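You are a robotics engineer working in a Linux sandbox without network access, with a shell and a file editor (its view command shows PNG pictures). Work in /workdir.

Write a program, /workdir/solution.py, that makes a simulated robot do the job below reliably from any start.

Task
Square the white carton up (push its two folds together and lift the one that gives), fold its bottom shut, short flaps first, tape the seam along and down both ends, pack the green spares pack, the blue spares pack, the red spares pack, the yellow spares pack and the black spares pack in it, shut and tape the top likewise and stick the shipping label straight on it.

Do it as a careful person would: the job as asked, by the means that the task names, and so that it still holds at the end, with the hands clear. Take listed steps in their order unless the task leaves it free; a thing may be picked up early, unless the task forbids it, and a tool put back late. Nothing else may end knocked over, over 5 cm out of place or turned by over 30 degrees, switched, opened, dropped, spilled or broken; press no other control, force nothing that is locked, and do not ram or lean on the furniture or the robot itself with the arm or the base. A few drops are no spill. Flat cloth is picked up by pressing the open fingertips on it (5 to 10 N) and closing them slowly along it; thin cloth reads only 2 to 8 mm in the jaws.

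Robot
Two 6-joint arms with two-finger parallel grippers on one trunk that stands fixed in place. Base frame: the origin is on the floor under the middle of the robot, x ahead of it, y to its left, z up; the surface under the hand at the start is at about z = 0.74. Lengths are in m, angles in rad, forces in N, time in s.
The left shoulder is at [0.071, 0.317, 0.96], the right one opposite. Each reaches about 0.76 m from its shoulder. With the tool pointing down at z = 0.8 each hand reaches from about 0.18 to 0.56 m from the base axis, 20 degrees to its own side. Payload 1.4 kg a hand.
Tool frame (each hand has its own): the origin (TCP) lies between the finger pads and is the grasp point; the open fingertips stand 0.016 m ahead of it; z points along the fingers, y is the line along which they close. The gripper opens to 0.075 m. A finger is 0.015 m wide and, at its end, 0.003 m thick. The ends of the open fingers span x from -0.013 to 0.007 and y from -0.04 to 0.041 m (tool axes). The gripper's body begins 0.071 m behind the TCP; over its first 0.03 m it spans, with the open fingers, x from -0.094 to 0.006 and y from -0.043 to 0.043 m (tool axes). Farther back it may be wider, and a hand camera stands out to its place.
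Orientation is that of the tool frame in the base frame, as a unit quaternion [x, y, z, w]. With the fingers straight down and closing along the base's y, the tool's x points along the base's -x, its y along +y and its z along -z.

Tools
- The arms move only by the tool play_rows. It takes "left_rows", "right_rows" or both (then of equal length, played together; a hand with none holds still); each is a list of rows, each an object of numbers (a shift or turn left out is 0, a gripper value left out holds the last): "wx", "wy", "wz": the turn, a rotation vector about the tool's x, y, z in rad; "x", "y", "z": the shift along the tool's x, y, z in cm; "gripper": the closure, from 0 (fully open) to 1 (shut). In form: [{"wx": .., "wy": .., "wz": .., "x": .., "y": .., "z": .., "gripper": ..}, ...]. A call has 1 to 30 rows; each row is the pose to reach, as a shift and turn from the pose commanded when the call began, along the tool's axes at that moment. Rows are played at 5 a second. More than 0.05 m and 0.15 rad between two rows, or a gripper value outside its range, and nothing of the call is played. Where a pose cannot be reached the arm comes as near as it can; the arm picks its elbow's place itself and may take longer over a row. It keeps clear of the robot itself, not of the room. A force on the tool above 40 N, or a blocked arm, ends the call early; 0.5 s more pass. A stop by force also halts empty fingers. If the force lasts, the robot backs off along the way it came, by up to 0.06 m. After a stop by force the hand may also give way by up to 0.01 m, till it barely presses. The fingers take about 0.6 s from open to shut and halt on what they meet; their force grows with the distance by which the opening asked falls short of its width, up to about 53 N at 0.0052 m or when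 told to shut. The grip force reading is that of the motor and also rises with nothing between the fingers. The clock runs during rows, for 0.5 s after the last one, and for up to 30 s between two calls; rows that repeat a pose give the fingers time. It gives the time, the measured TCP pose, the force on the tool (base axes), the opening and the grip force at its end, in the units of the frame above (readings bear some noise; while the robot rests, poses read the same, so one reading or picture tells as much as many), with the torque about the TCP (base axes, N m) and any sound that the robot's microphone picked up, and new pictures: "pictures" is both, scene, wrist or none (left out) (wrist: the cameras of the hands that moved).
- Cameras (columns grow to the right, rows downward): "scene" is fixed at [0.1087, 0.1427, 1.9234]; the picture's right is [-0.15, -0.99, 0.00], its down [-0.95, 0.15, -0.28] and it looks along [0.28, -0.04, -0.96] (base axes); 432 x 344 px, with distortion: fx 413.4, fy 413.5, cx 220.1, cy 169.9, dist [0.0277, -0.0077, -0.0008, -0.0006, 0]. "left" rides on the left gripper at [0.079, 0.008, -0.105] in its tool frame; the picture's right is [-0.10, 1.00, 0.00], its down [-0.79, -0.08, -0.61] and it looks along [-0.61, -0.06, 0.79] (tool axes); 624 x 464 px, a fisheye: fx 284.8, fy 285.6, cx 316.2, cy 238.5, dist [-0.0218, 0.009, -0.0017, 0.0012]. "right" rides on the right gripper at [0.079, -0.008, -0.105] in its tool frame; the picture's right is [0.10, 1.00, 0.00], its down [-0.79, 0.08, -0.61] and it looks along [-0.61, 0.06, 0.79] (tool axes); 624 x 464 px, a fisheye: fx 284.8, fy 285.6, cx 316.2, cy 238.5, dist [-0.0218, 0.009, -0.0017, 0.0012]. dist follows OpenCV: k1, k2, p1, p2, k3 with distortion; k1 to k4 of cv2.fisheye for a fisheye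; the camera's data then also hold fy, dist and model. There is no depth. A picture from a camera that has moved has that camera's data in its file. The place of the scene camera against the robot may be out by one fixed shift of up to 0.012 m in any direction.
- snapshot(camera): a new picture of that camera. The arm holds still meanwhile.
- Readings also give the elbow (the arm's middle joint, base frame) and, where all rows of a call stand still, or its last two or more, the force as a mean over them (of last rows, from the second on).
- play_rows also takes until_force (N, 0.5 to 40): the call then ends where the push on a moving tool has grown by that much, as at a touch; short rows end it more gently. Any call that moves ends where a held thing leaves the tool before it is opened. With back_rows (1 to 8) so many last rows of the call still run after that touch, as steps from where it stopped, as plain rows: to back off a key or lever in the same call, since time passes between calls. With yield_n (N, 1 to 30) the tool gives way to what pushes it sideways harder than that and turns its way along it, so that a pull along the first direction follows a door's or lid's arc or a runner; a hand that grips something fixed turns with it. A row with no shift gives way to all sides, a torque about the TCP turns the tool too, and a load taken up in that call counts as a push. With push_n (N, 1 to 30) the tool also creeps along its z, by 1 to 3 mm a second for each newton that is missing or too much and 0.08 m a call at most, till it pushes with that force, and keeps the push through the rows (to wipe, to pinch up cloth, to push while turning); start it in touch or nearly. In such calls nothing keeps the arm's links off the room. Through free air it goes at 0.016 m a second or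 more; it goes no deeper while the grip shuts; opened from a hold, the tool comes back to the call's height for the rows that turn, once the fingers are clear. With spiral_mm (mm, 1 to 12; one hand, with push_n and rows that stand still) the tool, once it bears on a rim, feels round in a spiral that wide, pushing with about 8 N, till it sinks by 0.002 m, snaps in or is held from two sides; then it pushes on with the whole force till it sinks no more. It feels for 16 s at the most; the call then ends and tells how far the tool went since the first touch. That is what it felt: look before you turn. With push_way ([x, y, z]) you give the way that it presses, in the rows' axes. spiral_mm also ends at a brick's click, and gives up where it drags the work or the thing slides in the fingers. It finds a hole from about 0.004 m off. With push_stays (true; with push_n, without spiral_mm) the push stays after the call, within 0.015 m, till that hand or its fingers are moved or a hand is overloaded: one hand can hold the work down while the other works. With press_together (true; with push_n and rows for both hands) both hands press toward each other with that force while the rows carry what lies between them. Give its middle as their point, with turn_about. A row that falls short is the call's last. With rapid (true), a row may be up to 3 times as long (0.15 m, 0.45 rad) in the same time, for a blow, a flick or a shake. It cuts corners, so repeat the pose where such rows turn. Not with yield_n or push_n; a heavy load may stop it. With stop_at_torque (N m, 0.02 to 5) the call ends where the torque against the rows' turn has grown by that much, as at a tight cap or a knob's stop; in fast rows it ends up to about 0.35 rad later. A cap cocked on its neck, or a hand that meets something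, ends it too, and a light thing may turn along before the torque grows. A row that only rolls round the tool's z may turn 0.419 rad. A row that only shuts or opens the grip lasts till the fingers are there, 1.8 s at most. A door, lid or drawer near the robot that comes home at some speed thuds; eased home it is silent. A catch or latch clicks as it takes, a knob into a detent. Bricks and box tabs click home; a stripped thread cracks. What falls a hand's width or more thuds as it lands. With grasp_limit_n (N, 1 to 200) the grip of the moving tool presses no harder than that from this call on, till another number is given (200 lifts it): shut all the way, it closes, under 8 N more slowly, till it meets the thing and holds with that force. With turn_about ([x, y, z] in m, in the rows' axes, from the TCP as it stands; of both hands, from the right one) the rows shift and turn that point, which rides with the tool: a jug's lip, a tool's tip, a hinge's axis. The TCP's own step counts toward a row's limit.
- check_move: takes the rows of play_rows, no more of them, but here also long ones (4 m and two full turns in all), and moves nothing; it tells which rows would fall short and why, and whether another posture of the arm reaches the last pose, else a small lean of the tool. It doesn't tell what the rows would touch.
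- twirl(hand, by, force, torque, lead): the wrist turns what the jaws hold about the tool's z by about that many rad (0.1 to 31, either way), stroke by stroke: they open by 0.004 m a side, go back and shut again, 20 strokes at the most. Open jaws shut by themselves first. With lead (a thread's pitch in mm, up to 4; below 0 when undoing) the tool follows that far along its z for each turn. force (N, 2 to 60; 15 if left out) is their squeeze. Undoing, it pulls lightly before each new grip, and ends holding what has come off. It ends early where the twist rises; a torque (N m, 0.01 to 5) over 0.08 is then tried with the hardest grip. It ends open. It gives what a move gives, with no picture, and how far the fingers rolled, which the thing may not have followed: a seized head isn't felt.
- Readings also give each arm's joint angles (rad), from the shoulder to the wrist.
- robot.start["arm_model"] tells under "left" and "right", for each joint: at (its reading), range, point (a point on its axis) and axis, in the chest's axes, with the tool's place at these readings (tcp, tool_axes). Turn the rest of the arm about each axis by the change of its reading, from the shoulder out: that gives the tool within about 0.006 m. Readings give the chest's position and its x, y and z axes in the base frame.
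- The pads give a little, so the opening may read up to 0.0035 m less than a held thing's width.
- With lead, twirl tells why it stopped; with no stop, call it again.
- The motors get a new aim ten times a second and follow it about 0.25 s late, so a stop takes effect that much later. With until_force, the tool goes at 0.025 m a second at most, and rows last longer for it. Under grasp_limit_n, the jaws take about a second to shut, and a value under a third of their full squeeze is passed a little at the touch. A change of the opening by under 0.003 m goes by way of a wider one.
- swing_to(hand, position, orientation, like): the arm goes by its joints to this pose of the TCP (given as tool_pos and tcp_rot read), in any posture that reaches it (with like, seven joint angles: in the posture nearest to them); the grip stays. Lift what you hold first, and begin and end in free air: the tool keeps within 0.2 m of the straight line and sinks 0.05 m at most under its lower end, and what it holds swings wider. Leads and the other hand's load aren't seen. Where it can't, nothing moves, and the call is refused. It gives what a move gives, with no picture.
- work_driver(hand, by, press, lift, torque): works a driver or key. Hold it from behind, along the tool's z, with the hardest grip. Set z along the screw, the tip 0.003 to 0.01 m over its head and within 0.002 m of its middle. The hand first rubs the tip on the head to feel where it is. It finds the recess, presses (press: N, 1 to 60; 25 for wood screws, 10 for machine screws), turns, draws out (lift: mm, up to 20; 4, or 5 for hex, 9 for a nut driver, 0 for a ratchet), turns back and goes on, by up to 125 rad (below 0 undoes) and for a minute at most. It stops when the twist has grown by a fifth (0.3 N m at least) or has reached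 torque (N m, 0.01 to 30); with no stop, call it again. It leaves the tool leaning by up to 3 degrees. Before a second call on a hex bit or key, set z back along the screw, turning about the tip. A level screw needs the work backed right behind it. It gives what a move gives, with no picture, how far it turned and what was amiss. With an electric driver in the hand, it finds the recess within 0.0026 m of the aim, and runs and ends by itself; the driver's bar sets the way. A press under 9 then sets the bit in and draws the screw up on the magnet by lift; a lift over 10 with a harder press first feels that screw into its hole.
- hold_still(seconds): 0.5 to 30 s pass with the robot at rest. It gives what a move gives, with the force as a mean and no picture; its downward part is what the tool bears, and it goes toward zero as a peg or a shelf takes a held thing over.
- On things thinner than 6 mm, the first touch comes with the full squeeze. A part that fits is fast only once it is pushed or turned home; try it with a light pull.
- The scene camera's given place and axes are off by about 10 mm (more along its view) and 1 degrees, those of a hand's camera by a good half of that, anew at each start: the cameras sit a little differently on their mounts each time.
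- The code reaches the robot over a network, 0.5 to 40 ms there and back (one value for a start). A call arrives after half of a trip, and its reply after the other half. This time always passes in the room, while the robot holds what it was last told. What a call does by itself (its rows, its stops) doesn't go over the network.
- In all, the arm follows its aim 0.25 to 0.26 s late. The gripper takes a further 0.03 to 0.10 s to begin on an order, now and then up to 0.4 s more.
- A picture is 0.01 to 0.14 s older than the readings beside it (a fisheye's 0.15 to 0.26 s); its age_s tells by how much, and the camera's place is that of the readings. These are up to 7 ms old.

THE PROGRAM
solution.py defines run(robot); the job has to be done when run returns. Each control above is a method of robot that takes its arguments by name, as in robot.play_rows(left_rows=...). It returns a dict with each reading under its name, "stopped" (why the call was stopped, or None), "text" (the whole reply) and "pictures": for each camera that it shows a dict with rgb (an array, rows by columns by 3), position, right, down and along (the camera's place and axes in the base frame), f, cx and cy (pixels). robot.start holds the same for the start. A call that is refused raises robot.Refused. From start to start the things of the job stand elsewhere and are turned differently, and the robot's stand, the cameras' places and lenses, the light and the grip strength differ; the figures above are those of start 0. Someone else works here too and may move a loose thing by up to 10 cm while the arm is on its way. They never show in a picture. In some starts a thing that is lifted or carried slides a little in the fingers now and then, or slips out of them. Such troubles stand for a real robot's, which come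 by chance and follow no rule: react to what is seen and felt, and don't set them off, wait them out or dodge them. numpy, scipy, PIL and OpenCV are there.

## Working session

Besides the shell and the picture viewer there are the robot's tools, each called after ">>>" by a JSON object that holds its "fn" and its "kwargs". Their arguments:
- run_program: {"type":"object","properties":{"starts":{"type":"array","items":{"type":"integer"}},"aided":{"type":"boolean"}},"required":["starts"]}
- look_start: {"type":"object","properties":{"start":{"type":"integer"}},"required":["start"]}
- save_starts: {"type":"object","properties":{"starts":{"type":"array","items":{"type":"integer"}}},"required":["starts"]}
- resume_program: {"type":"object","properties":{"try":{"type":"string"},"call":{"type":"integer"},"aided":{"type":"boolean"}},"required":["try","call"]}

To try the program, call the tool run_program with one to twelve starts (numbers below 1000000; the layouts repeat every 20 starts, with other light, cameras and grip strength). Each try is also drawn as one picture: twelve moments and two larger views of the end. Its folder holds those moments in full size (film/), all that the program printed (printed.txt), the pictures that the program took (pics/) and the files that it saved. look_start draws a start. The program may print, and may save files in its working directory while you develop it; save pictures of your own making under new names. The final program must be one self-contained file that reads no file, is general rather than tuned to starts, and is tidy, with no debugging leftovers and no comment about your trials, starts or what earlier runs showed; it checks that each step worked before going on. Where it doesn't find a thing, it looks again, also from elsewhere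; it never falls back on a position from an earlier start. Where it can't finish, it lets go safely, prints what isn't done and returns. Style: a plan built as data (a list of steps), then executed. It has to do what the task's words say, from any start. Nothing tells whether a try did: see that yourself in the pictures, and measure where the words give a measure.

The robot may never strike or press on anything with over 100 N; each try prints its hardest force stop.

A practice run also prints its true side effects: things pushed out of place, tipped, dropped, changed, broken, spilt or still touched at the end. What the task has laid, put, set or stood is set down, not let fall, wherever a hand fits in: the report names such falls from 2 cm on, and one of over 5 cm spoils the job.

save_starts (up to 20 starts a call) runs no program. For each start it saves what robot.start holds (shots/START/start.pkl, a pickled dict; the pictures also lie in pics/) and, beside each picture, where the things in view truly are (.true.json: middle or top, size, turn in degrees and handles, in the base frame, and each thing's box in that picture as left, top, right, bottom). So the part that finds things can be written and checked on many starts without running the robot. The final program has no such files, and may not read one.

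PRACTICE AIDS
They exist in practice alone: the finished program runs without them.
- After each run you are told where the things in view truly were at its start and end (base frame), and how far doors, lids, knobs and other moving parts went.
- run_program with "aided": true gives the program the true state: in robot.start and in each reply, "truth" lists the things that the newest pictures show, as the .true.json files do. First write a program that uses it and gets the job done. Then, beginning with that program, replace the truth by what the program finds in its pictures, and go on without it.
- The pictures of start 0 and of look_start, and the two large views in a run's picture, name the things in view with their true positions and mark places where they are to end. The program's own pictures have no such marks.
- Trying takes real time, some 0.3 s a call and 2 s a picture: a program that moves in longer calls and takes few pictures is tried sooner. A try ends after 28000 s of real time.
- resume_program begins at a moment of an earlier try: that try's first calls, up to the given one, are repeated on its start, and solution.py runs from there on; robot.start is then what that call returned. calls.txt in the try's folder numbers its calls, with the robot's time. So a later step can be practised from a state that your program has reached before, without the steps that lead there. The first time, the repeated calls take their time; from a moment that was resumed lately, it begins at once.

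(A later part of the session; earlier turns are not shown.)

>>> {"fn": "run_program", "kwargs": {"starts": [57,58,60,61,62,63,64,65,66,67], "aided": true}}

```text
start 57: the program ran to its end; ended at 343 s after 210 calls; force stops 6, the hardest at 49 N; side effects: none; picture: runs/094_start57/film.png
truly, at the start (base frame, m): white carton middle [0.391, 0.057, 0.742], turned -82.0 degrees; spares pack middle [0.561, 0.27, 0.76], turned 7.0 degrees; white carton inside top [0.347, 0.05, 0.828], turned -82.0 degrees; spares pack middle [0.33, 0.349, 0.756], turned 180.0 degrees; spares pack middle [0.537, 0.373, 0.753], turned 146.0 degrees; spares pack middle [0.471, 0.262, 0.755], turned 79.0 degrees; spares pack middle [0.353, 0.268, 0.752], turned 124.0 degrees; shipping label middle [0.667, -0.457, 0.815], turned -125.0 degrees; white carton front bottom flap middle [0.298, 0.043, 0.742], turned to 0.0 degrees (shut 90.0, open 0.0); white carton left bottom flap middle [0.297, 0.078, 0.749], turned to 0.0 degrees (shut 90.0, open 0.0); white carton back bottom flap middle [0.323, -0.125, 0.752], turned to 0.0 degrees (shut 90.0, open 0.0); white carton left wall middle [0.386, 0.092, 0.749], turned to 2.0 degrees (shut 90.0, open 0.0); white carton back wall middle [0.416, -0.111, 0.752], turned to 178.0 degrees (shut 90.0, open 0.0); white carton left top flap middle [0.475, 0.105, 0.749], turned to 0.0 degrees (shut 90.0, open 0.0); white carton front top flap middle [0.484, 0.071, 0.742], turned to 0.0 degrees (shut 90.0, open 0.0); white carton back top flap middle [0.509, -0.097, 0.752], turned to 0.0 degrees (shut 90.0, open 0.0)
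truly, at the end (base frame, m): white carton middle [0.392, 0.051, 0.742], turned -82.0 degrees; spares pack middle [0.561, 0.27, 0.76], turned 7.0 degrees; white carton inside top [0.348, 0.045, 0.828], turned -82.0 degrees; spares pack middle [0.302, 0.375, 0.756], turned -90.0 degrees; spares pack middle [0.537, 0.373, 0.753], turned 146.0 degrees; spares pack middle [0.406, 0.422, 0.755], turned -1.0 degrees; spares pack middle [0.353, 0.268, 0.752], turned 124.0 degrees; shipping label middle [0.667, -0.457, 0.815], turned -125.0 degrees; white carton left wall middle [0.387, 0.086, 0.749], turned to 2.0 degrees (shut 90.0, open 0.0); white carton right wall middle [0.422, -0.152, 0.745], turned to 2.0 degrees (shut 90.0, open 0.0); white carton left bottom flap middle [0.298, 0.073, 0.749], turned to 0.0 degrees (shut 90.0, open 0.0); white carton right bottom flap middle [0.333, -0.165, 0.745], turned to -0.0 degrees (shut 90.0, open 0.0); white carton back wall middle [0.417, -0.117, 0.752], turned to 178.0 degrees (shut 90.0, open 0.0); white carton left top flap middle [0.476, 0.099, 0.749], turned to 0.0 degrees (shut 90.0, open 0.0); white carton front bottom flap middle [0.3, 0.038, 0.742], turned to 0.0 degrees (shut 90.0, open 0.0); white carton back top flap middle [0.51, -0.103, 0.752], turned to 0.0 degrees (shut 90.0, open 0.0)
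truly, parts that move: white carton front bottom flap turns from 90 (shut) to 0 (open) degrees: 0 at the start, 0 to 0 on the way, 0 at the end; white carton left bottom flap turns from 90 (shut) to 0 (open) degrees: 0 at the start, 0 to 0 on the way, 0 at the end; white carton back bottom flap turns from 90 (shut) to 0 (open) degrees: 0 at the start, 0 to 0 on the way, 0 at the end; white carton left wall turns from 90 (shut) to 0 (open) degrees: 2 at the start, 2 to 2 on the way, 2 at the end; white carton back wall turns from 90 (shut) to 0 (open) degrees: 178 at the start, 178 to 178 on the way, 178 at the end; white carton left top flap turns from 90 (shut) to 0 (open) degrees: 0 at the start, 0 to 0 on the way, 0 at the end; white carton front top flap turns from 90 (shut) to 0 (open) degrees: 0 at the start, 0 to 0 on the way, 0 at the end; white carton back top flap turns from 90 (shut) to 0 (open) degrees: 0 at the start, 0 to 0 on the way, 0 at the end
55 76 87 TROUBLE 105 3 the yellow is not in the left hand
TROUBLE 114 3 the yellow was not where it had been
125 TROUBLE 135 4 the move was stopped: stopped in row 7 (left hand): the force on the tool passed its limit at 47 N (the readings are from after the stop); the commanded pose is now the measured one
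TROUBLE 150 4 the move was stopped: stopped in row 7 (left hand): the force on the tool passed its limit at 47 N (the readings are from after the stop); the commanded pose is now the measured one
TROUBLE 165 4 the move was stopped: stopped in row 7 (left hand): the force on the tool passed its limit at 49 N (the readings are from after the stop); the commanded pose is now the measured one
TROUBLE 180 4 the move was stopped: stopped in row 7 (left hand): the force on the tool passed its limit at 43 N (the readings are from after the stop); the commanded pose is now the measured one
TROUBLE 195 4 the move was stopped: stopped in row 7 (left hand): the force on the tool passed its limit at 44 N (the readings are from after the stop); the commanded pose is now the measured one

 ['square_up:58', 'pry_open:41', 'back_up:17', 'move:24', 'move:168', 'play:17', 'play:186', 'note:132'] Trouble('the move was stopped: stopped in row 7 (left hand): the force on the tool passed its limit at 43 N (the readings are from after the stop); the commanded pose is now the measured one')
t 342.7 real 374

start 58: the program ran to its end; ended at 1196 s after 587 calls; force stops 0; side effects: none; picture: runs/094_start58/film.png
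truly, at the start (base frame, m): white carton middle [0.35, 0.09, 0.742], turned -90.0 degrees; spares pack middle [0.594, 0.286, 0.76], turned 3.0 degrees; white carton inside top [0.305, 0.09, 0.828], turned -90.0 degrees; spares pack middle [0.391, 0.357, 0.756], turned 162.0 degrees; spares pack middle [0.32, 0.471, 0.753], turned -152.0 degrees; spares pack middle [0.238, 0.257, 0.755], turned -50.0 degrees; spares pack middle [0.516, 0.392, 0.752], turned -65.0 degrees; shipping label middle [0.455, -0.455, 0.815], turned -90.0 degrees; white carton back bottom flap middle [0.256, -0.08, 0.752], turned to 0.0 degrees (shut 90.0, open 0.0); white carton back wall middle [0.35, -0.08, 0.752], turned to 178.0 degrees (shut 90.0, open 0.0); white carton front bottom flap middle [0.256, 0.09, 0.742], turned to 0.0 degrees (shut 90.0, open 0.0); white carton left bottom flap middle [0.26, 0.125, 0.749], turned to 0.0 degrees (shut 90.0, open 0.0); white carton left wall middle [0.35, 0.125, 0.749], turned to 2.0 degrees (shut 90.0, open 0.0); white carton back top flap middle [0.444, -0.08, 0.752], turned to 0.0 degrees (shut 90.0, open 0.0); white carton front top flap middle [0.444, 0.09, 0.742], turned to 0.0 degrees (shut 90.0, open 0.0); white carton left top flap middle [0.44, 0.125, 0.749], turned to 0.0 degrees (shut 90.0, open 0.0)
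truly, at the end (base frame, m): white carton middle [0.515, 0.003, 0.792], turned -92.0 degrees; shipping label middle [0.384, 0.005, 0.845], turned -4.0 degrees; red tape gun middle [0.37, -0.307, 0.769], turned 2.0 degrees; white carton right wall middle [0.424, -0.119, 0.792], turned to 87.8 degrees (shut 90.0, open 0.0); label feeder middle [0.481, -0.455, 0.777], turned -90.0 degrees; white carton left wall middle [0.431, 0.125, 0.792], turned to 87.8 degrees (shut 90.0, open 0.0); white carton right top flap middle [0.424, -0.076, 0.839], turned to 89.9 degrees (shut 90.0, open 0.0); white carton left top flap middle [0.432, 0.081, 0.839], turned to 89.9 degrees (shut 90.0, open 0.0); white carton back top flap middle [0.384, 0.001, 0.843], turned to 90.1 degrees (shut 90.0, open 0.0); white carton back wall middle [0.341, 0.002, 0.792], turned to 92.2 degrees (shut 90.0, open 0.0); white carton front top flap middle [0.472, 0.005, 0.843], turned to 90.1 degrees (shut 90.0, open 0.0)
truly, parts that move: white carton back bottom flap turns from 90 (shut) to 0 (open) degrees: 0 at the start, -1.5 to 90.3 on the way, 90 at the end; white carton back wall turns from 90 (shut) to 0 (open) degrees: 178 at the start, 45.1 to 178 on the way, 92.2 at the end; white carton front bottom flap turns from 90 (shut) to 0 (open) degrees: 0 at the start, -1.6 to 90.3 on the way, 90 at the end; white carton left bottom flap turns from 90 (shut) to 0 (open) degrees: 0 at the start, -0.1 to 131.3 on the way, 89.7 at the end; white carton left wall turns from 90 (shut) to 0 (open) degrees: 2 at the start, 2 to 104.1 on the way, 87.8 at the end; white carton back top flap turns from 90 (shut) to 0 (open) degrees: 0 at the start, 0 to 90.3 on the way, 90.1 at the end; white carton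 front top flap turns from 90 (shut) to 0 (open) degrees: 0 at the start, -2.7 to 90.3 on the way, 90.1 at the end; white carton left top flap turns from 90 (shut) to 0 (open) degrees: 0 at the start, -0.2 to 123.5 on the way, 89.9 at the end
55 76 87 98 145 156 169 182 211 247 258 269 305 322 338 TROUBLE 345 15 the move was stopped: stopped in row 9 (left hand): the held thing left the tool; the commanded pose is now the measured one
367 384 397 410 439 TROUBLE 474 20 the tape does not cover the seam and both ends
524 535 563 572 586 587 t 1196.0 real 1202

start 60: the program ran to its end; ended at 1136 s after 566 calls; force stops 0; side effects: none; picture: runs/094_start60/film.png
truly, at the start (base frame, m): white carton middle [0.366, 0.153, 0.742], turned -73.0 degrees; spares pack middle [0.649, 0.178, 0.76], turned 89.0 degrees; white carton inside top [0.323, 0.14, 0.828], turned -73.0 degrees; spares pack middle [0.455, 0.547, 0.756], turned 20.0 degrees; spares pack middle [0.442, 0.365, 0.753], turned -110.0 degrees; spares pack middle [0.551, 0.447, 0.755], turned -124.0 degrees; spares pack middle [0.594, 0.312, 0.752], turned -43.0 degrees; shipping label middle [0.622, -0.415, 0.815], turned -126.0 degrees; white carton back bottom flap middle [0.324, -0.037, 0.752], turned to 0.0 degrees (shut 90.0, open 0.0); white carton back wall middle [0.414, -0.01, 0.752], turned to 178.0 degrees (shut 90.0, open 0.0); white carton front bottom flap middle [0.276, 0.126, 0.742], turned to 0.0 degrees (shut 90.0, open 0.0); white carton left bottom flap middle [0.269, 0.161, 0.749], turned to 0.0 degrees (shut 90.0, open 0.0); white carton back top flap middle [0.504, 0.017, 0.752], turned to 0.0 degrees (shut 90.0, open 0.0); white carton left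 wall middle [0.356, 0.187, 0.749], turned to 2.0 degrees (shut 90.0, open 0.0); white carton left top flap middle [0.442, 0.212, 0.749], turned to 0.0 degrees (shut 90.0, open 0.0); white carton front top flap middle [0.456, 0.18, 0.742], turned to 0.0 degrees (shut 90.0, open 0.0)
truly, at the end (base frame, m): white carton middle [0.508, 0.002, 0.792], turned -92.0 degrees; shipping label middle [0.38, 0.004, 0.845], turned -3.0 degrees; red tape gun middle [0.465, -0.257, 0.769], turned 2.0 degrees; white carton right wall middle [0.417, -0.121, 0.792], turned to 87.8 degrees (shut 90.0, open 0.0); white carton left wall middle [0.424, 0.123, 0.792], turned to 87.8 degrees (shut 90.0, open 0.0); white carton right top flap middle [0.417, -0.077, 0.839], turned to 89.9 degrees (shut 90.0, open 0.0); white carton left top flap middle [0.425, 0.08, 0.839], turned to 89.9 degrees (shut 90.0, open 0.0); white carton back top flap middle [0.377, -0.001, 0.843], turned to 90.1 degrees (shut 90.0, open 0.0); white carton back wall middle [0.334, 0.001, 0.792], turned to 92.2 degrees (shut 90.0, open 0.0); white carton front top flap middle [0.465, 0.003, 0.843], turned to 90.1 degrees (shut 90.0, open 0.0); label feeder middle [0.644, -0.43, 0.777], turned -126.0 degrees
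truly, parts that move: white carton back bottom flap turns from 90 (shut) to 0 (open) degrees: 0 at the start, 0 to 90.3 on the way, 90 at the end; white carton back wall turns from 90 (shut) to 0 (open) degrees: 178 at the start, 45.4 to 178 on the way, 92.2 at the end; white carton front bottom flap turns from 90 (shut) to 0 (open) degrees: 0 at the start, -1.6 to 90.3 on the way, 90 at the end; white carton left bottom flap turns from 90 (shut) to 0 (open) degrees: 0 at the start, -0.1 to 131.3 on the way, 89.7 at the end; white carton back top flap turns from 90 (shut) to 0 (open) degrees: 0 at the start, -0.1 to 90.3 on the way, 90.1 at the end; white carton left wall turns from 90 (shut) to 0 (open) degrees: 2 at the start, 2 to 105 on the way, 87.8 at the end; white carton left top flap turns from 90 (shut) to 0 (open) degrees: 0 at the start, -0.4 to 115.1 on the way, 89.9 at the end; white carton front top flap turns from 90 (shut) to 0 (open) degrees: 0 at the start, -5.2 to 90.3 on the way, 90.1 at the end
54 76 87 117 164 175 189 202 231 267 278 289 308 324 340 376 414 427 440 468 503 514 542 551 565 566 t 1136.2 real 1121

start 61: the program ran to its end; ended at 488 s after 265 calls; force stops 0; side effects: none; picture: runs/094_start61/film.png
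truly, at the start (base frame, m): white carton middle [0.266, 0.048, 0.742], turned -90.0 degrees; spares pack middle [0.5, 0.417, 0.76], turned -126.0 degrees; white carton inside top [0.221, 0.048, 0.828], turned -90.0 degrees; spares pack middle [0.283, 0.449, 0.756], turned -109.0 degrees; spares pack middle [0.261, 0.292, 0.753], turned 172.0 degrees; spares pack middle [0.43, 0.3, 0.755], turned 39.0 degrees; spares pack middle [0.485, 0.146, 0.752], turned -167.0 degrees; shipping label middle [0.52, -0.534, 0.815], turned -117.0 degrees; white carton left wall middle [0.266, 0.083, 0.749], turned to 2.0 degrees (shut 90.0, open 0.0); white carton front top flap middle [0.36, 0.048, 0.742], turned to 0.0 degrees (shut 90.0, open 0.0); white carton left top flap middle [0.356, 0.083, 0.749], turned to 0.0 degrees (shut 90.0, open 0.0); white carton front bottom flap middle [0.172, 0.048, 0.742], turned to 0.0 degrees (shut 90.0, open 0.0); white carton back wall middle [0.267, -0.122, 0.752], turned to 178.0 degrees (shut 90.0, open 0.0); white carton left bottom flap middle [0.176, 0.083, 0.749], turned to 0.0 degrees (shut 90.0, open 0.0); white carton back top flap middle [0.36, -0.122, 0.752], turned to 0.0 degrees (shut 90.0, open 0.0); white carton back bottom flap middle [0.173, -0.122, 0.752], turned to 0.0 degrees (shut 90.0, open 0.0)
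truly, at the end (base frame, m): spares pack middle [0.578, 0.423, 0.76], turned -60.0 degrees; white carton inside top [0.226, -0.007, 0.828], turned -86.0 degrees; spares pack middle [0.283, 0.449, 0.756], turned -109.0 degrees; spares pack middle [0.261, 0.292, 0.753], turned 172.0 degrees; spares pack middle [0.578, 0.298, 0.755], turned 90.0 degrees; spares pack middle [0.476, 0.448, 0.752], turned -89.0 degrees; shipping label middle [0.52, -0.534, 0.815], turned -117.0 degrees; white carton back bottom flap middle [0.187, -0.179, 0.751], turned to 0.4 degrees (shut 90.0, open 0.0); white carton back wall middle [0.281, -0.173, 0.752], turned to 178.0 degrees (shut 90.0, open 0.0); white carton left wall middle [0.268, 0.031, 0.749], turned to 2.0 degrees (shut 90.0, open 0.0); white carton left top flap middle [0.358, 0.037, 0.749], turned to 0.1 degrees (shut 90.0, open 0.0); white carton left bottom flap middle [0.178, 0.026, 0.749], turned to -0.6 degrees (shut 90.0, open 0.0); white carton back top flap middle [0.375, -0.167, 0.751], turned to 0.2 degrees (shut 90.0, open 0.0); white carton front bottom flap middle [0.177, -0.01, 0.742], turned to 0.8 degrees (shut 90.0, open 0.0); white carton front top flap middle [0.364, 0.002, 0.742], turned to 0.2 degrees (shut 90.0, open 0.0); red tape gun middle [0.466, -0.371, 0.769], turned 51.0 degrees
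truly, parts that move: white carton left wall turns from 90 (shut) to 0 (open) degrees: 2 at the start, 2 to 6.2 on the way, 2 at the end; white carton front top flap turns from 90 (shut) to 0 (open) degrees: 0 at the start, 0 to 0.2 on the way, 0.2 at the end; white carton left top flap turns from 90 (shut) to 0 (open) degrees: 0 at the start, 0 to 0.1 on the way, 0.1 at the end; white carton front bottom flap turns from 90 (shut) to 0 (open) degrees: 0 at the start, 0 to 0.9 on the way, 0.8 at the end; white carton back wall turns from 90 (shut) to 0 (open) degrees: 178 at the start, 173.8 to 178 on the way, 178 at the end; white carton left bottom flap turns from 90 (shut) to 0 (open) degrees: 0 at the start, -0.7 to 0 on the way, -0.6 at the end; white carton back top flap turns from 90 (shut) to 0 (open) degrees: 0 at the start, 0 to 0.2 on the way, 0.2 at the end; white carton back bottom flap turns from 90 (shut) to 0 (open) degrees: 0 at the start, 0 to 0.4 on the way, 0.4 at the end
TROUBLE 52 0 the move was stopped: the arm would meet the robot's body
105 123 134 165 TROUBLE 187 4 the carton has fallen flat again
TROUBLE 198 4 the left hand has no room to back the carton
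TROUBLE 212 4 the move was stopped: stopped in row 4 (right hand): the arm was blocked (hand on something outside); the commanded pose is now the measured one
TROUBLE 230 4 the carton is not to be seen as it should be (flat)
TROUBLE 245 4 the move was stopped: stopped in row 4 (right hand): the arm was blocked; the commanded pose is now the measured one

 ['square_up:58', 'pry_open:35', 'find_tube:9', 'find_carton:153'] Trouble('the carton is not to be seen as it should be (flat)')
t 487.5 real 617

start 62: the program ran to its end; ended at 1120 s after 548 calls; force stops 0; side effects: none; picture: runs/094_start62/film.png
truly, at the start (base frame, m): spares pack middle [0.421, 0.562, 0.76], turned -155.0 degrees; white carton inside top [0.274, 0.261, 0.828], turned -70.0 degrees; spares pack middle [0.294, 0.673, 0.756], turned 10.0 degrees; spares pack middle [0.522, 0.347, 0.753], turned 129.0 degrees; spares pack middle [0.214, 0.456, 0.755], turned 88.0 degrees; spares pack middle [0.564, 0.203, 0.752], turned -30.0 degrees; shipping label middle [0.352, -0.317, 0.815], turned -89.0 degrees; white carton back bottom flap middle [0.287, 0.085, 0.752], turned to 0.0 degrees (shut 90.0, open 0.0); white carton left bottom flap middle [0.219, 0.278, 0.749], turned to 0.0 degrees (shut 90.0, open 0.0); white carton back wall middle [0.375, 0.118, 0.752], turned to 178.0 degrees (shut 90.0, open 0.0); white carton left wall middle [0.303, 0.31, 0.749], turned to 2.0 degrees (shut 90.0, open 0.0); white carton front bottom flap middle [0.228, 0.244, 0.742], turned to 0.0 degrees (shut 90.0, open 0.0); red tape gun middle [0.363, -0.156, 0.769], turned 2.0 degrees; white carton left top flap middle [0.387, 0.341, 0.749], turned to 0.0 degrees (shut 90.0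, open 0.0); white carton front top flap middle [0.403, 0.31, 0.742], turned to 0.0 degrees (shut 90.0, open 0.0); white carton back top flap middle [0.463, 0.15, 0.752], turned to 0.0 degrees (shut 90.0, open 0.0)
truly, at the end (base frame, m): white carton middle [0.569, 0.084, 0.792], turned -90.0 degrees; shipping label middle [0.437, 0.076, 0.845], turned 2.0 degrees; label feeder middle [0.378, -0.316, 0.777], turned -89.0 degrees; white carton left top flap middle [0.483, 0.162, 0.839], turned to 89.8 degrees (shut 90.0, open 0.0); red tape gun middle [0.373, -0.156, 0.769], turned 3.0 degrees; white carton left wall middle [0.482, 0.205, 0.792], turned to 88.9 degrees (shut 90.0, open 0.0); white carton back top flap middle [0.438, 0.082, 0.843], turned to 90.1 degrees (shut 90.0, open 0.0); white carton back wall middle [0.395, 0.082, 0.792], turned to 91.1 degrees (shut 90.0, open 0.0); white carton front top flap middle [0.525, 0.085, 0.843], turned to 90.1 degrees (shut 90.0, open 0.0); white carton right wall middle [0.481, -0.039, 0.792], turned to 88.9 degrees (shut 90.0, open 0.0); white carton right top flap middle [0.481, 0.004, 0.839], turned to 89.8 degrees (shut 90.0, open 0.0)
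truly, parts that move: white carton back bottom flap turns from 90 (shut) to 0 (open) degrees: 0 at the start, 0 to 90.3 on the way, 90 at the end; white carton left bottom flap turns from 90 (shut) to 0 (open) degrees: 0 at the start, -0.2 to 132.9 on the way, 89.7 at the end; white carton back wall turns from 90 (shut) to 0 (open) degrees: 178 at the start, 45.6 to 178 on the way, 91.1 at the end; white carton left wall turns from 90 (shut) to 0 (open) degrees: 2 at the start, 2 to 102.8 on the way, 88.9 at the end; white carton front bottom flap turns from 90 (shut) to 0 (open) degrees: 0 at the start, -0.4 to 90.3 on the way, 90 at the end; white carton left top flap turns from 90 (shut) to 0 (open) degrees: 0 at the start, -0.7 to 125.5 on the way, 89.8 at the end; white carton front top flap turns from 90 (shut) to 0 (open) degrees: 0 at the start, -5.8 to 90.3 on the way, 90.1 at the end; white carton back top flap turns from 90 (shut) to 0 (open) degrees: 0 at the start, -0.4 to 90.3 on the way, 90.1 at the end
55 76 87 117 164 175 188 201 230 266 277 288 318 334 352 370 387 400 414 443 TROUBLE 477 20 the tape does not cover the seam and both ends
484 495 523 532 547 548 t 1120.1 real 1181

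start 63: the program ran to its end; ended at 1074 s after 534 calls; force stops 0; side effects: none; picture: runs/094_start63/film.png
truly, at the start (base frame, m): spares pack middle [0.381, 0.397, 0.76], turned -114.0 degrees; white carton inside top [0.307, 0.189, 0.828], turned -90.0 degrees; spares pack middle [0.284, 0.377, 0.756], turned 81.0 degrees; spares pack middle [0.508, 0.479, 0.753], turned 25.0 degrees; spares pack middle [0.318, 0.532, 0.755], turned 76.0 degrees; spares pack middle [0.526, 0.184, 0.752], turned -98.0 degrees; shipping label middle [0.406, -0.4, 0.815], turned -109.0 degrees; label feeder middle [0.431, -0.408, 0.777], turned -109.0 degrees; red tape gun middle [0.364, -0.206, 0.769], turned 2.0 degrees; white carton left bottom flap middle [0.262, 0.223, 0.749], turned to 0.0 degrees (shut 90.0, open 0.0); white carton left wall middle [0.352, 0.224, 0.749], turned to 2.0 degrees (shut 90.0, open 0.0); white carton front bottom flap middle [0.258, 0.188, 0.742], turned to 0.0 degrees (shut 90.0, open 0.0); white carton left top flap middle [0.441, 0.225, 0.749], turned to 0.0 degrees (shut 90.0, open 0.0); white carton front top flap middle [0.446, 0.19, 0.742], turned to 0.0 degrees (shut 90.0, open 0.0); white carton back bottom flap middle [0.259, 0.018, 0.752], turned to 0.0 degrees (shut 90.0, open 0.0); white carton back wall middle [0.353, 0.019, 0.752], turned to 178.0 degrees (shut 90.0, open 0.0)
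truly, at the end (base frame, m): white carton middle [0.567, 0.046, 0.792], turned -90.0 degrees; shipping label middle [0.436, 0.044, 0.845], turned 0.0 degrees; label feeder middle [0.431, -0.408, 0.777], turned -109.0 degrees; red tape gun middle [0.362, -0.208, 0.769], turned 4.0 degrees; white carton left top flap middle [0.481, 0.123, 0.839], turned to 89.9 degrees (shut 90.0, open 0.0); white carton left wall middle [0.48, 0.166, 0.792], turned to 88.9 degrees (shut 90.0, open 0.0); white carton back top flap middle [0.436, 0.043, 0.843], turned to 90.2 degrees (shut 90.0, open 0.0); white carton back wall middle [0.393, 0.043, 0.792], turned to 91.1 degrees (shut 90.0, open 0.0); white carton right wall middle [0.48, -0.077, 0.792], turned to 88.9 degrees (shut 90.0, open 0.0); white carton right top flap middle [0.479, -0.034, 0.839], turned to 89.9 degrees (shut 90.0, open 0.0); white carton front top flap middle [0.523, 0.046, 0.843], turned to 90.1 degrees (shut 90.0, open 0.0)
truly, parts that move: white carton left bottom flap turns from 90 (shut) to 0 (open) degrees: 0 at the start, -0.2 to 135.9 on the way, 89.7 at the end; white carton left wall turns from 90 (shut) to 0 (open) degrees: 2 at the start, 2 to 103.9 on the way, 88.9 at the end; white carton front bottom flap turns from 90 (shut) to 0 (open) degrees: 0 at the start, 0 to 90.3 on the way, 90 at the end; white carton left top flap turns from 90 (shut) to 0 (open) degrees: 0 at the start, -0.6 to 126.2 on the way, 89.9 at the end; white carton front top flap turns from 90 (shut) to 0 (open) degrees: 0 at the start, -4.3 to 90.3 on the way, 90.1 at the end; white carton back bottom flap turns from 90 (shut) to 0 (open) degrees: 0 at the start, -0.1 to 90.3 on the way, 90 at the end; white carton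 back wall turns from 90 (shut) to 0 (open) degrees: 178 at the start, 46.5 to 178 on the way, 91.1 at the end; white carton right bottom flap turns from 90 (shut) to 0 (open) degrees: -0 at the start, -0.1 to 132 on the way, 89.7 at the end
55 77 88 TROUBLE 96 3 the green was not where it had been
117 164 175 190 203 232 269 280 291 310 328 344 362 380 393 406 435 471 482 510 519 533 534 t 1074.3 real 1096

start 64: the program ran to its end; ended at 1286 s after 629 calls; force stops 0; side effects: none; picture: runs/094_start64/film.png
truly, at the start (base frame, m): white carton middle [0.4, 0.09, 0.742], turned -90.0 degrees; spares pack middle [0.431, 0.296, 0.76], turned -175.0 degrees; white carton inside top [0.355, 0.09, 0.828], turned -90.0 degrees; spares pack middle [0.371, 0.424, 0.756], turned -133.0 degrees; spares pack middle [0.589, 0.209, 0.753], turned 11.0 degrees; spares pack middle [0.26, 0.388, 0.755], turned -140.0 degrees; spares pack middle [0.615, 0.298, 0.752], turned 109.0 degrees; shipping label middle [0.505, -0.455, 0.815], turned -90.0 degrees; white carton back bottom flap middle [0.306, -0.08, 0.752], turned to 0.0 degrees (shut 90.0, open 0.0); white carton back wall middle [0.4, -0.08, 0.752], turned to 178.0 degrees (shut 90.0, open 0.0); white carton front bottom flap middle [0.306, 0.09, 0.742], turned to 0.0 degrees (shut 90.0, open 0.0); white carton left bottom flap middle [0.31, 0.125, 0.749], turned to 0.0 degrees (shut 90.0, open 0.0); white carton left wall middle [0.4, 0.125, 0.749], turned to 2.0 degrees (shut 90.0, open 0.0); white carton back top flap middle [0.494, -0.08, 0.752], turned to 0.0 degrees (shut 90.0, open 0.0); white carton front top flap middle [0.494, 0.09, 0.742], turned to 0.0 degrees (shut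 90.0, open 0.0); white carton left top flap middle [0.49, 0.125, 0.749], turned to 0.0 degrees (shut 90.0, open 0.0)
truly, at the end (base frame, m): white carton middle [0.513, 0.005, 0.792], turned -91.0 degrees; shipping label middle [0.385, 0.009, 0.845], turned -3.0 degrees; red tape gun middle [0.415, -0.309, 0.769], turned 2.0 degrees; white carton left wall middle [0.429, 0.126, 0.792], turned to 87.8 degrees (shut 90.0, open 0.0); white carton right wall middle [0.423, -0.117, 0.792], turned to 87.8 degrees (shut 90.0, open 0.0); white carton left top flap middle [0.43, 0.083, 0.839], turned to 89.9 degrees (shut 90.0, open 0.0); white carton right top flap middle [0.423, -0.074, 0.839], turned to 89.9 degrees (shut 90.0, open 0.0); label feeder middle [0.531, -0.455, 0.777], turned -90.0 degrees; white carton back top flap middle [0.383, 0.002, 0.843], turned to 90.1 degrees (shut 90.0, open 0.0); white carton back wall middle [0.34, 0.003, 0.792], turned to 92.2 degrees (shut 90.0, open 0.0); white carton front top flap middle [0.47, 0.006, 0.843], turned to 90.1 degrees (shut 90.0, open 0.0)
truly, parts that move: white carton back bottom flap turns from 90 (shut) to 0 (open) degrees: 0 at the start, 0 to 90.3 on the way, 90 at the end; white carton back wall turns from 90 (shut) to 0 (open) degrees: 178 at the start, 45.3 to 178 on the way, 92.2 at the end; white carton front bottom flap turns from 90 (shut) to 0 (open) degrees: 0 at the start, -0.9 to 90.3 on the way, 90 at the end; white carton left bottom flap turns from 90 (shut) to 0 (open) degrees: 0 at the start, -0.5 to 130.8 on the way, 89.7 at the end; white carton left wall turns from 90 (shut) to 0 (open) degrees: 2 at the start, 2 to 104.7 on the way, 87.8 at the end; white carton back top flap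 turns from 90 (shut) to 0 (open) degrees: 0 at the start, 0 to 90.3 on the way, 90.1 at the end; white carton front top flap turns from 90 (shut) to 0 (open) degrees: 0 at the start, -6.2 to 90.3 on the way, 90.1 at the end; white carton left top flap turns from 90 (shut) to 0 (open) degrees: 0 at the start, -0.6 to 124.4 on the way, 89.9 at the end
55 77 88 119 168 179 193 206 235 TROUBLE 256 9 the move was stopped: the arm would meet the other arm
TROUBLE 301 9 the move was stopped: the arm would meet the other arm
360 371 382 401 417 433 449 477 491 504 532 566 577 605 614 628 629 t 1286.3 real 1328

start 65: the program ran to its end; ended at 842 s after 445 calls; force stops 0; side effects: none; picture: runs/094_start65/film.png
truly, at the start (base frame, m): spares pack middle [0.611, 0.331, 0.76], turned 113.0 degrees; white carton inside top [0.317, 0.139, 0.828], turned -102.0 degrees; spares pack middle [0.429, 0.353, 0.756], turned 57.0 degrees; spares pack middle [0.487, 0.529, 0.753], turned 34.0 degrees; spares pack middle [0.517, 0.347, 0.755], turned 99.0 degrees; spares pack middle [0.298, 0.328, 0.752], turned 51.0 degrees; shipping label middle [0.392, -0.433, 0.815], turned -80.0 degrees; white carton back bottom flap middle [0.234, -0.017, 0.752], turned to 0.0 degrees (shut 90.0, open 0.0); white carton back wall middle [0.326, -0.036, 0.752], turned to 178.0 degrees (shut 90.0, open 0.0); white carton back top flap middle [0.418, -0.055, 0.752], turned to 0.0 degrees (shut 90.0, open 0.0); white carton front bottom flap middle [0.268, 0.149, 0.742], turned to 0.0 degrees (shut 90.0, open 0.0); white carton left bottom flap middle [0.279, 0.183, 0.749], turned to 0.0 degrees (shut 90.0, open 0.0); white carton left wall middle [0.367,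 0.165, 0.749], turned to 2.0 degrees (shut 90.0, open 0.0); white carton front top flap middle [0.452, 0.111, 0.742], turned to 0.0 degrees (shut 90.0, open 0.0); white carton left top flap middle [0.456, 0.146, 0.749], turned to 0.0 degrees (shut 90.0, open 0.0); red tape gun middle [0.413, -0.256, 0.769], turned 2.0 degrees
truly, at the end (base frame, m): white carton middle [0.572, -0.101, 0.792], turned -91.0 degrees; spares pack middle [0.52, -0.058, 0.767], turned -86.0 degrees; spares pack middle [0.521, -0.154, 0.763], turned -94.0 degrees; spares pack middle [0.458, -0.145, 0.76], turned -94.0 degrees; spares pack middle [0.461, -0.072, 0.761], turned -91.0 degrees; spares pack middle [0.461, -0.088, 0.788], turned -90.0 degrees; shipping label middle [0.392, -0.433, 0.815], turned -80.0 degrees; white carton left top flap middle [0.488, 0.022, 0.882], turned to 0.0 degrees (shut 90.0, open 0.0); white carton right top flap middle [0.482, -0.222, 0.882], turned to 0.1 degrees (shut 90.0, open 0.0); white carton left wall middle [0.488, 0.022, 0.792], turned to 89.0 degrees (shut 90.0, open 0.0); white carton right wall middle [0.482, -0.222, 0.792], turned to 89.0 degrees (shut 90.0, open 0.0); white carton left bottom flap middle [0.487, -0.022, 0.746], turned to 89.8 degrees (shut 90.0, open 0.0); white carton right bottom flap middle [0.482, -0.179, 0.746], turned to 89.9 degrees (shut 90.0, open 0.0); white carton back top flap middle [0.399, -0.1, 0.886], turned to 1.1 degrees (shut 90.0, open 0.0); white carton front top flap middle [0.571, -0.101, 0.886], turned to 0.4 degrees (shut 90.0, open 0.0); label feeder middle [0.418, -0.429, 0.777], turned -80.0 degrees
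truly, parts that move: white carton back bottom flap turns from 90 (shut) to 0 (open) degrees: 0 at the start, 0 to 90.3 on the way, 90 at the end; white carton back wall turns from 90 (shut) to 0 (open) degrees: 178 at the start, 45.9 to 178 on the way, 91 at the end; white carton back top flap turns from 90 (shut) to 0 (open) degrees: 0 at the start, 0 to 1.2 on the way, 1.1 at the end; white carton front bottom flap turns from 90 (shut) to 0 (open) degrees: 0 at the start, -0.5 to 90.3 on the way, 90.2 at the end; white carton left bottom flap turns from 90 (shut) to 0 (open) degrees: 0 at the start, 0 to 135.7 on the way, 89.8 at the end; white carton left wall turns from 90 (shut) to 0 (open) degrees: 2 at the start, 2 to 103.8 on the way, 89 at the end; white carton front top flap turns from 90 (shut) to 0 (open) degrees: 0 at the start, -3.5 to 1.4 on the way, 0.4 at the end; white carton left top flap turns from 90 (shut) to 0 (open) degrees: 0 at the start, -0.5 to 0 on the way, 0 at the end
54 75 86 107 153 164 177 190 219 255 266 277 306 322 338 356 372 385 TROUBLE 390 18 the carton was not where it had been
TROUBLE 401 18 the carton was not where it had been
TROUBLE 412 18 the carton was not where it had been
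TROUBLE 423 18 the carton was not where it had been
TROUBLE 434 18 the carton was not where it had been

 ['fold_short_flaps:180', 'confirm_carton:158'] Trouble('the carton was not where it had been')
t 842.0 real 858

start 66: the program ran to its end; ended at 1112 s after 549 calls; force stops 1, the hardest at 40 N; side effects: none; picture: runs/094_start66/film.png
truly, at the start (base frame, m): white carton middle [0.393, 0.21, 0.742], turned -71.0 degrees; spares pack middle [0.58, 0.432, 0.76], turned -120.0 degrees; white carton inside top [0.351, 0.196, 0.828], turned -71.0 degrees; spares pack middle [0.3, 0.443, 0.756], turned -1.0 degrees; spares pack middle [0.515, 0.544, 0.753], turned -34.0 degrees; spares pack middle [0.441, 0.417, 0.755], turned 158.0 degrees; spares pack middle [0.621, 0.265, 0.752], turned 116.0 degrees; shipping label middle [0.532, -0.37, 0.815], turned -121.0 degrees; white carton back bottom flap middle [0.359, 0.019, 0.752], turned to 0.0 degrees (shut 90.0, open 0.0); white carton back wall middle [0.448, 0.049, 0.752], turned to 178.0 degrees (shut 90.0, open 0.0); white carton front bottom flap middle [0.305, 0.18, 0.742], turned to 0.0 degrees (shut 90.0, open 0.0); white carton left bottom flap middle [0.297, 0.214, 0.749], turned to 0.0 degrees (shut 90.0, open 0.0); white carton left wall middle [0.382, 0.243, 0.749], turned to 2.0 degrees (shut 90.0, open 0.0); red tape gun middle [0.413, -0.206, 0.769], turned 2.0 degrees; white carton left top flap middle [0.467, 0.272, 0.749], turned to 0.0 degrees (shut 90.0, open 0.0); white carton back top flap middle [0.537, 0.079, 0.752], turned to 0.0 degrees (shut 90.0, open 0.0)
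truly, at the end (base frame, m): white carton middle [0.511, 0.041, 0.792], turned -92.0 degrees; shipping label middle [0.377, 0.045, 0.845], turned -2.0 degrees; red tape gun middle [0.41, -0.209, 0.769], turned 3.0 degrees; white carton left wall middle [0.428, 0.163, 0.792], turned to 88.1 degrees (shut 90.0, open 0.0); white carton left top flap middle [0.428, 0.12, 0.839], turned to 89.9 degrees (shut 90.0, open 0.0); white carton back top flap middle [0.381, 0.04, 0.843], turned to 90.2 degrees (shut 90.0, open 0.0); white carton right wall middle [0.421, -0.081, 0.792], turned to 88.1 degrees (shut 90.0, open 0.0); white carton back wall middle [0.338, 0.041, 0.792], turned to 91.9 degrees (shut 90.0, open 0.0); white carton right top flap middle [0.421, -0.038, 0.839], turned to 89.9 degrees (shut 90.0, open 0.0); label feeder middle [0.555, -0.383, 0.777], turned -121.0 degrees; white carton front top flap middle [0.468, 0.042, 0.843], turned to 90.1 degrees (shut 90.0, open 0.0)
truly, parts that move: white carton back bottom flap turns from 90 (shut) to 0 (open) degrees: 0 at the start, 0 to 90.3 on the way, 90 at the end; white carton back wall turns from 90 (shut) to 0 (open) degrees: 178 at the start, 46.5 to 178 on the way, 91.9 at the end; white carton front bottom flap turns from 90 (shut) to 0 (open) degrees: 0 at the start, -0.9 to 90.3 on the way, 90 at the end; white carton left bottom flap turns from 90 (shut) to 0 (open) degrees: 0 at the start, -0.4 to 133.3 on the way, 89.7 at the end; white carton left wall turns from 90 (shut) to 0 (open) degrees: 2 at the start, 2 to 104.7 on the way, 88.1 at the end; white carton left top flap turns from 90 (shut) to 0 (open) degrees: 0 at the start, -0.8 to 125.1 on the way, 89.9 at the end; white carton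 back top flap turns from 90 (shut) to 0 (open) degrees: 0 at the start, -0.4 to 90.3 on the way, 90.2 at the end; white carton front top flap turns from 90 (shut) to 0 (open) degrees: 0 at the start, -3.4 to 90.3 on the way, 90.1 at the end
55 77 88 TROUBLE 94 3 the move was stopped: stopped in row 1 (left hand): the force on the tool passed its limit at 40 N (the readings are from after the stop); the commanded pose is now the measured one
TROUBLE 105 3 the blue was not where it had been
106 156 167 180 193 221 257 268 279 319 335 362 378 395 408 421 450 486 497 525 534 548 549 t 1112.0 real 1114

start 67: the program ran to its end; ended at 854 s after 428 calls; force stops 0; side effects: none; picture: runs/094_start67/film.png
truly, at the start (base frame, m): white carton middle [0.449, 0.142, 0.742], turned -88.0 degrees; spares pack middle [0.524, 0.335, 0.76], turned -82.0 degrees; white carton inside top [0.404, 0.14, 0.828], turned -88.0 degrees; spares pack middle [0.687, 0.169, 0.756], turned -109.0 degrees; spares pack middle [0.721, 0.377, 0.753], turned -85.0 degrees; spares pack middle [0.418, 0.417, 0.755], turned 96.0 degrees; spares pack middle [0.531, 0.447, 0.752], turned -174.0 degrees; shipping label middle [0.538, -0.437, 0.815], turned -89.0 degrees; white carton back bottom flap middle [0.36, -0.031, 0.752], turned to 0.0 degrees (shut 90.0, open 0.0); white carton left bottom flap middle [0.358, 0.174, 0.749], turned to 0.0 degrees (shut 90.0, open 0.0); white carton back wall middle [0.454, -0.028, 0.752], turned to 178.0 degrees (shut 90.0, open 0.0); white carton left wall middle [0.448, 0.177, 0.749], turned to 2.0 degrees (shut 90.0, open 0.0); white carton front bottom flap middle [0.355, 0.139, 0.742], turned to 0.0 degrees (shut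 90.0, open 0.0); white carton left top flap middle [0.538, 0.18, 0.749], turned to 0.0 degrees (shut 90.0, open 0.0); white carton front top flap middle [0.543, 0.145, 0.742], turned to 0.0 degrees (shut 90.0, open 0.0); white carton back top flap middle [0.548, -0.025, 0.752], turned to 0.0 degrees (shut 90.0, open 0.0)
truly, at the end (base frame, m): white carton middle [0.386, -0.089, 0.876], turned -92.0 degrees; spares pack middle [0.602, 0.351, 0.76], turned -60.0 degrees; white carton inside top [0.473, -0.093, 0.921], turned -92.0 degrees; spares pack middle [0.631, 0.242, 0.756], turned -104.0 degrees; spares pack middle [0.721, 0.377, 0.753], turned -85.0 degrees; spares pack middle [0.406, 0.423, 0.755], turned 30.0 degrees; spares pack middle [0.531, 0.447, 0.752], turned -174.0 degrees; shipping label middle [0.538, -0.437, 0.815], turned -89.0 degrees; white carton left bottom flap middle [0.475, -0.017, 0.923], turned to 90.0 degrees (shut 90.0, open 0.0); white carton front bottom flap middle [0.429, -0.091, 0.927], turned to 90.2 degrees (shut 90.0, open 0.0); white carton back bottom flap middle [0.516, -0.101, 0.927], turned to 90.1 degrees (shut 90.0, open 0.0); white carton left wall middle [0.478, 0.026, 0.876], turned to 87.7 degrees (shut 90.0, open 0.0); white carton right wall middle [0.468, -0.218, 0.876], turned to 87.7 degrees (shut 90.0, open 0.0); white carton right bottom flap middle [0.471, -0.175, 0.923], turned to 90.0 degrees (shut 90.0, open 0.0); white carton back wall middle [0.559, -0.103, 0.876], turned to 92.3 degrees (shut 90.0, open 0.0); red tape gun middle [0.381, -0.388, 0.769], turned -91.0 degrees
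truly, parts that move: white carton back bottom flap turns from 90 (shut) to 0 (open) degrees: 0 at the start, 0 to 90.3 on the way, 90.1 at the end; white carton left bottom flap turns from 90 (shut) to 0 (open) degrees: 0 at the start, -0.2 to 134.4 on the way, 90 at the end; white carton back wall turns from 90 (shut) to 0 (open) degrees: 178 at the start, 45 to 178 on the way, 92.3 at the end; white carton left wall turns from 90 (shut) to 0 (open) degrees: 2 at the start, 2 to 104.5 on the way, 87.7 at the end; white carton front bottom flap turns from 90 (shut) to 0 (open) degrees: 0 at the start, -1 to 90.3 on the way, 90.2 at the end; white carton left top flap turns from 90 (shut) to 0 (open) degrees: 0 at the start, 0 to 0 on the way, -0 at the end; white carton front top flap turns from 90 (shut) to 0 (open) degrees: 0 at the start, -1.6 to 1.9 on the way, -0.1 at the end; white carton back top flap turns from 90 (shut) to 0 (open) degrees: 0 at the start, 0 to 2.2 on the way, 2.2 at the end
55 74 85 123 172 183 197 210 238 TROUBLE 259 9 the move was stopped: stopped in row 7 (left hand): the arm was blocked (hand on something outside); the commanded pose is now the measured one
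TROUBLE 304 9 the move was stopped: the arm would meet the other arm
TROUBLE 347 9 the move was stopped: the arm would meet the other arm
TROUBLE 392 9 the move was stopped: stopped in row 12 (left hand): the arm was blocked (hand on something outside); the commanded pose is now the measured one
TROUBLE 415 9 the left hand does not reach [ 0.476 -0.019  0.948]

 ['tape_seam:276', 'hold_seam:231', 'move:24', 'move:168', 'play:17', 'play:173', 'order:93'] Trouble('the left hand does not reach [ 0.476 -0.014  0.948]')
t 853.5 real 945
```

```bash
cd /workdir; wc -l src/*.py; ls runs | tail -15; ls w
```

```text
   105 src/a_base.py
    78 src/b_body.py
   203 src/b_rig.py
    29 src/c_cam.py
   179 src/d_see.py
    61 src/dev.py
    66 src/dev2.py
   207 src/e_world.py
   176 src/f_plan.py
   182 src/g_eyes.py
   180 src/h_poses.py
   158 src/i_layout.py
   119 src/j_job.py
   224 src/k_table.py
   304 src/l_carton.py
    52 src/m_label.py
    51 src/n_run.py
  2374 total
092_start54
092_start55
092_start56
092_start59
093_start55
094_start57
094_start58
094_start60
094_start61
094_start62
094_start63
094_start64
094_start65
094_start66
094_start67
__pycache__
a.png
all.png
anc.py
anc2.py
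anc3.py
anc4.py
anc5.py
anc6.py
anc7.py
build.py
c.py
cal.py
cal0.pkl
cal12.pkl
cal19.pkl
cal2.py
cal3.py
cal4.py
cal5.py
cal7.pkl
calb0.pkl
calb12.pkl
calb19.pkl
calb7.pkl
common.py
cv.py
dry.py
dry2.py
e.py
e1.py
e2.py
e3.py
e4.py
ed.py
errors.pkl
ex.py
exp_inhand.py
exp_label.py
exp_long.py
exp_square.py
exp_turn.py
fitcases.py
inh.py
ins.py
ins2.py
ins3.py
k.py
k49.py
lay.py
layouts.pkl
lg.py
m.py
mkfit.py
mklay.py
off.py
ortho.py
pics.py
rol.py
rol2.py
rooms.py
rp.py
s0.png
sag.py
show.py
slips.py
sol_dev.py
src_old
src_old2
st.py
sv.py
sv2.py
t.py
t1.py
tab.py
tp.py
tr.py
tw.py
u.py
unroll.py
```

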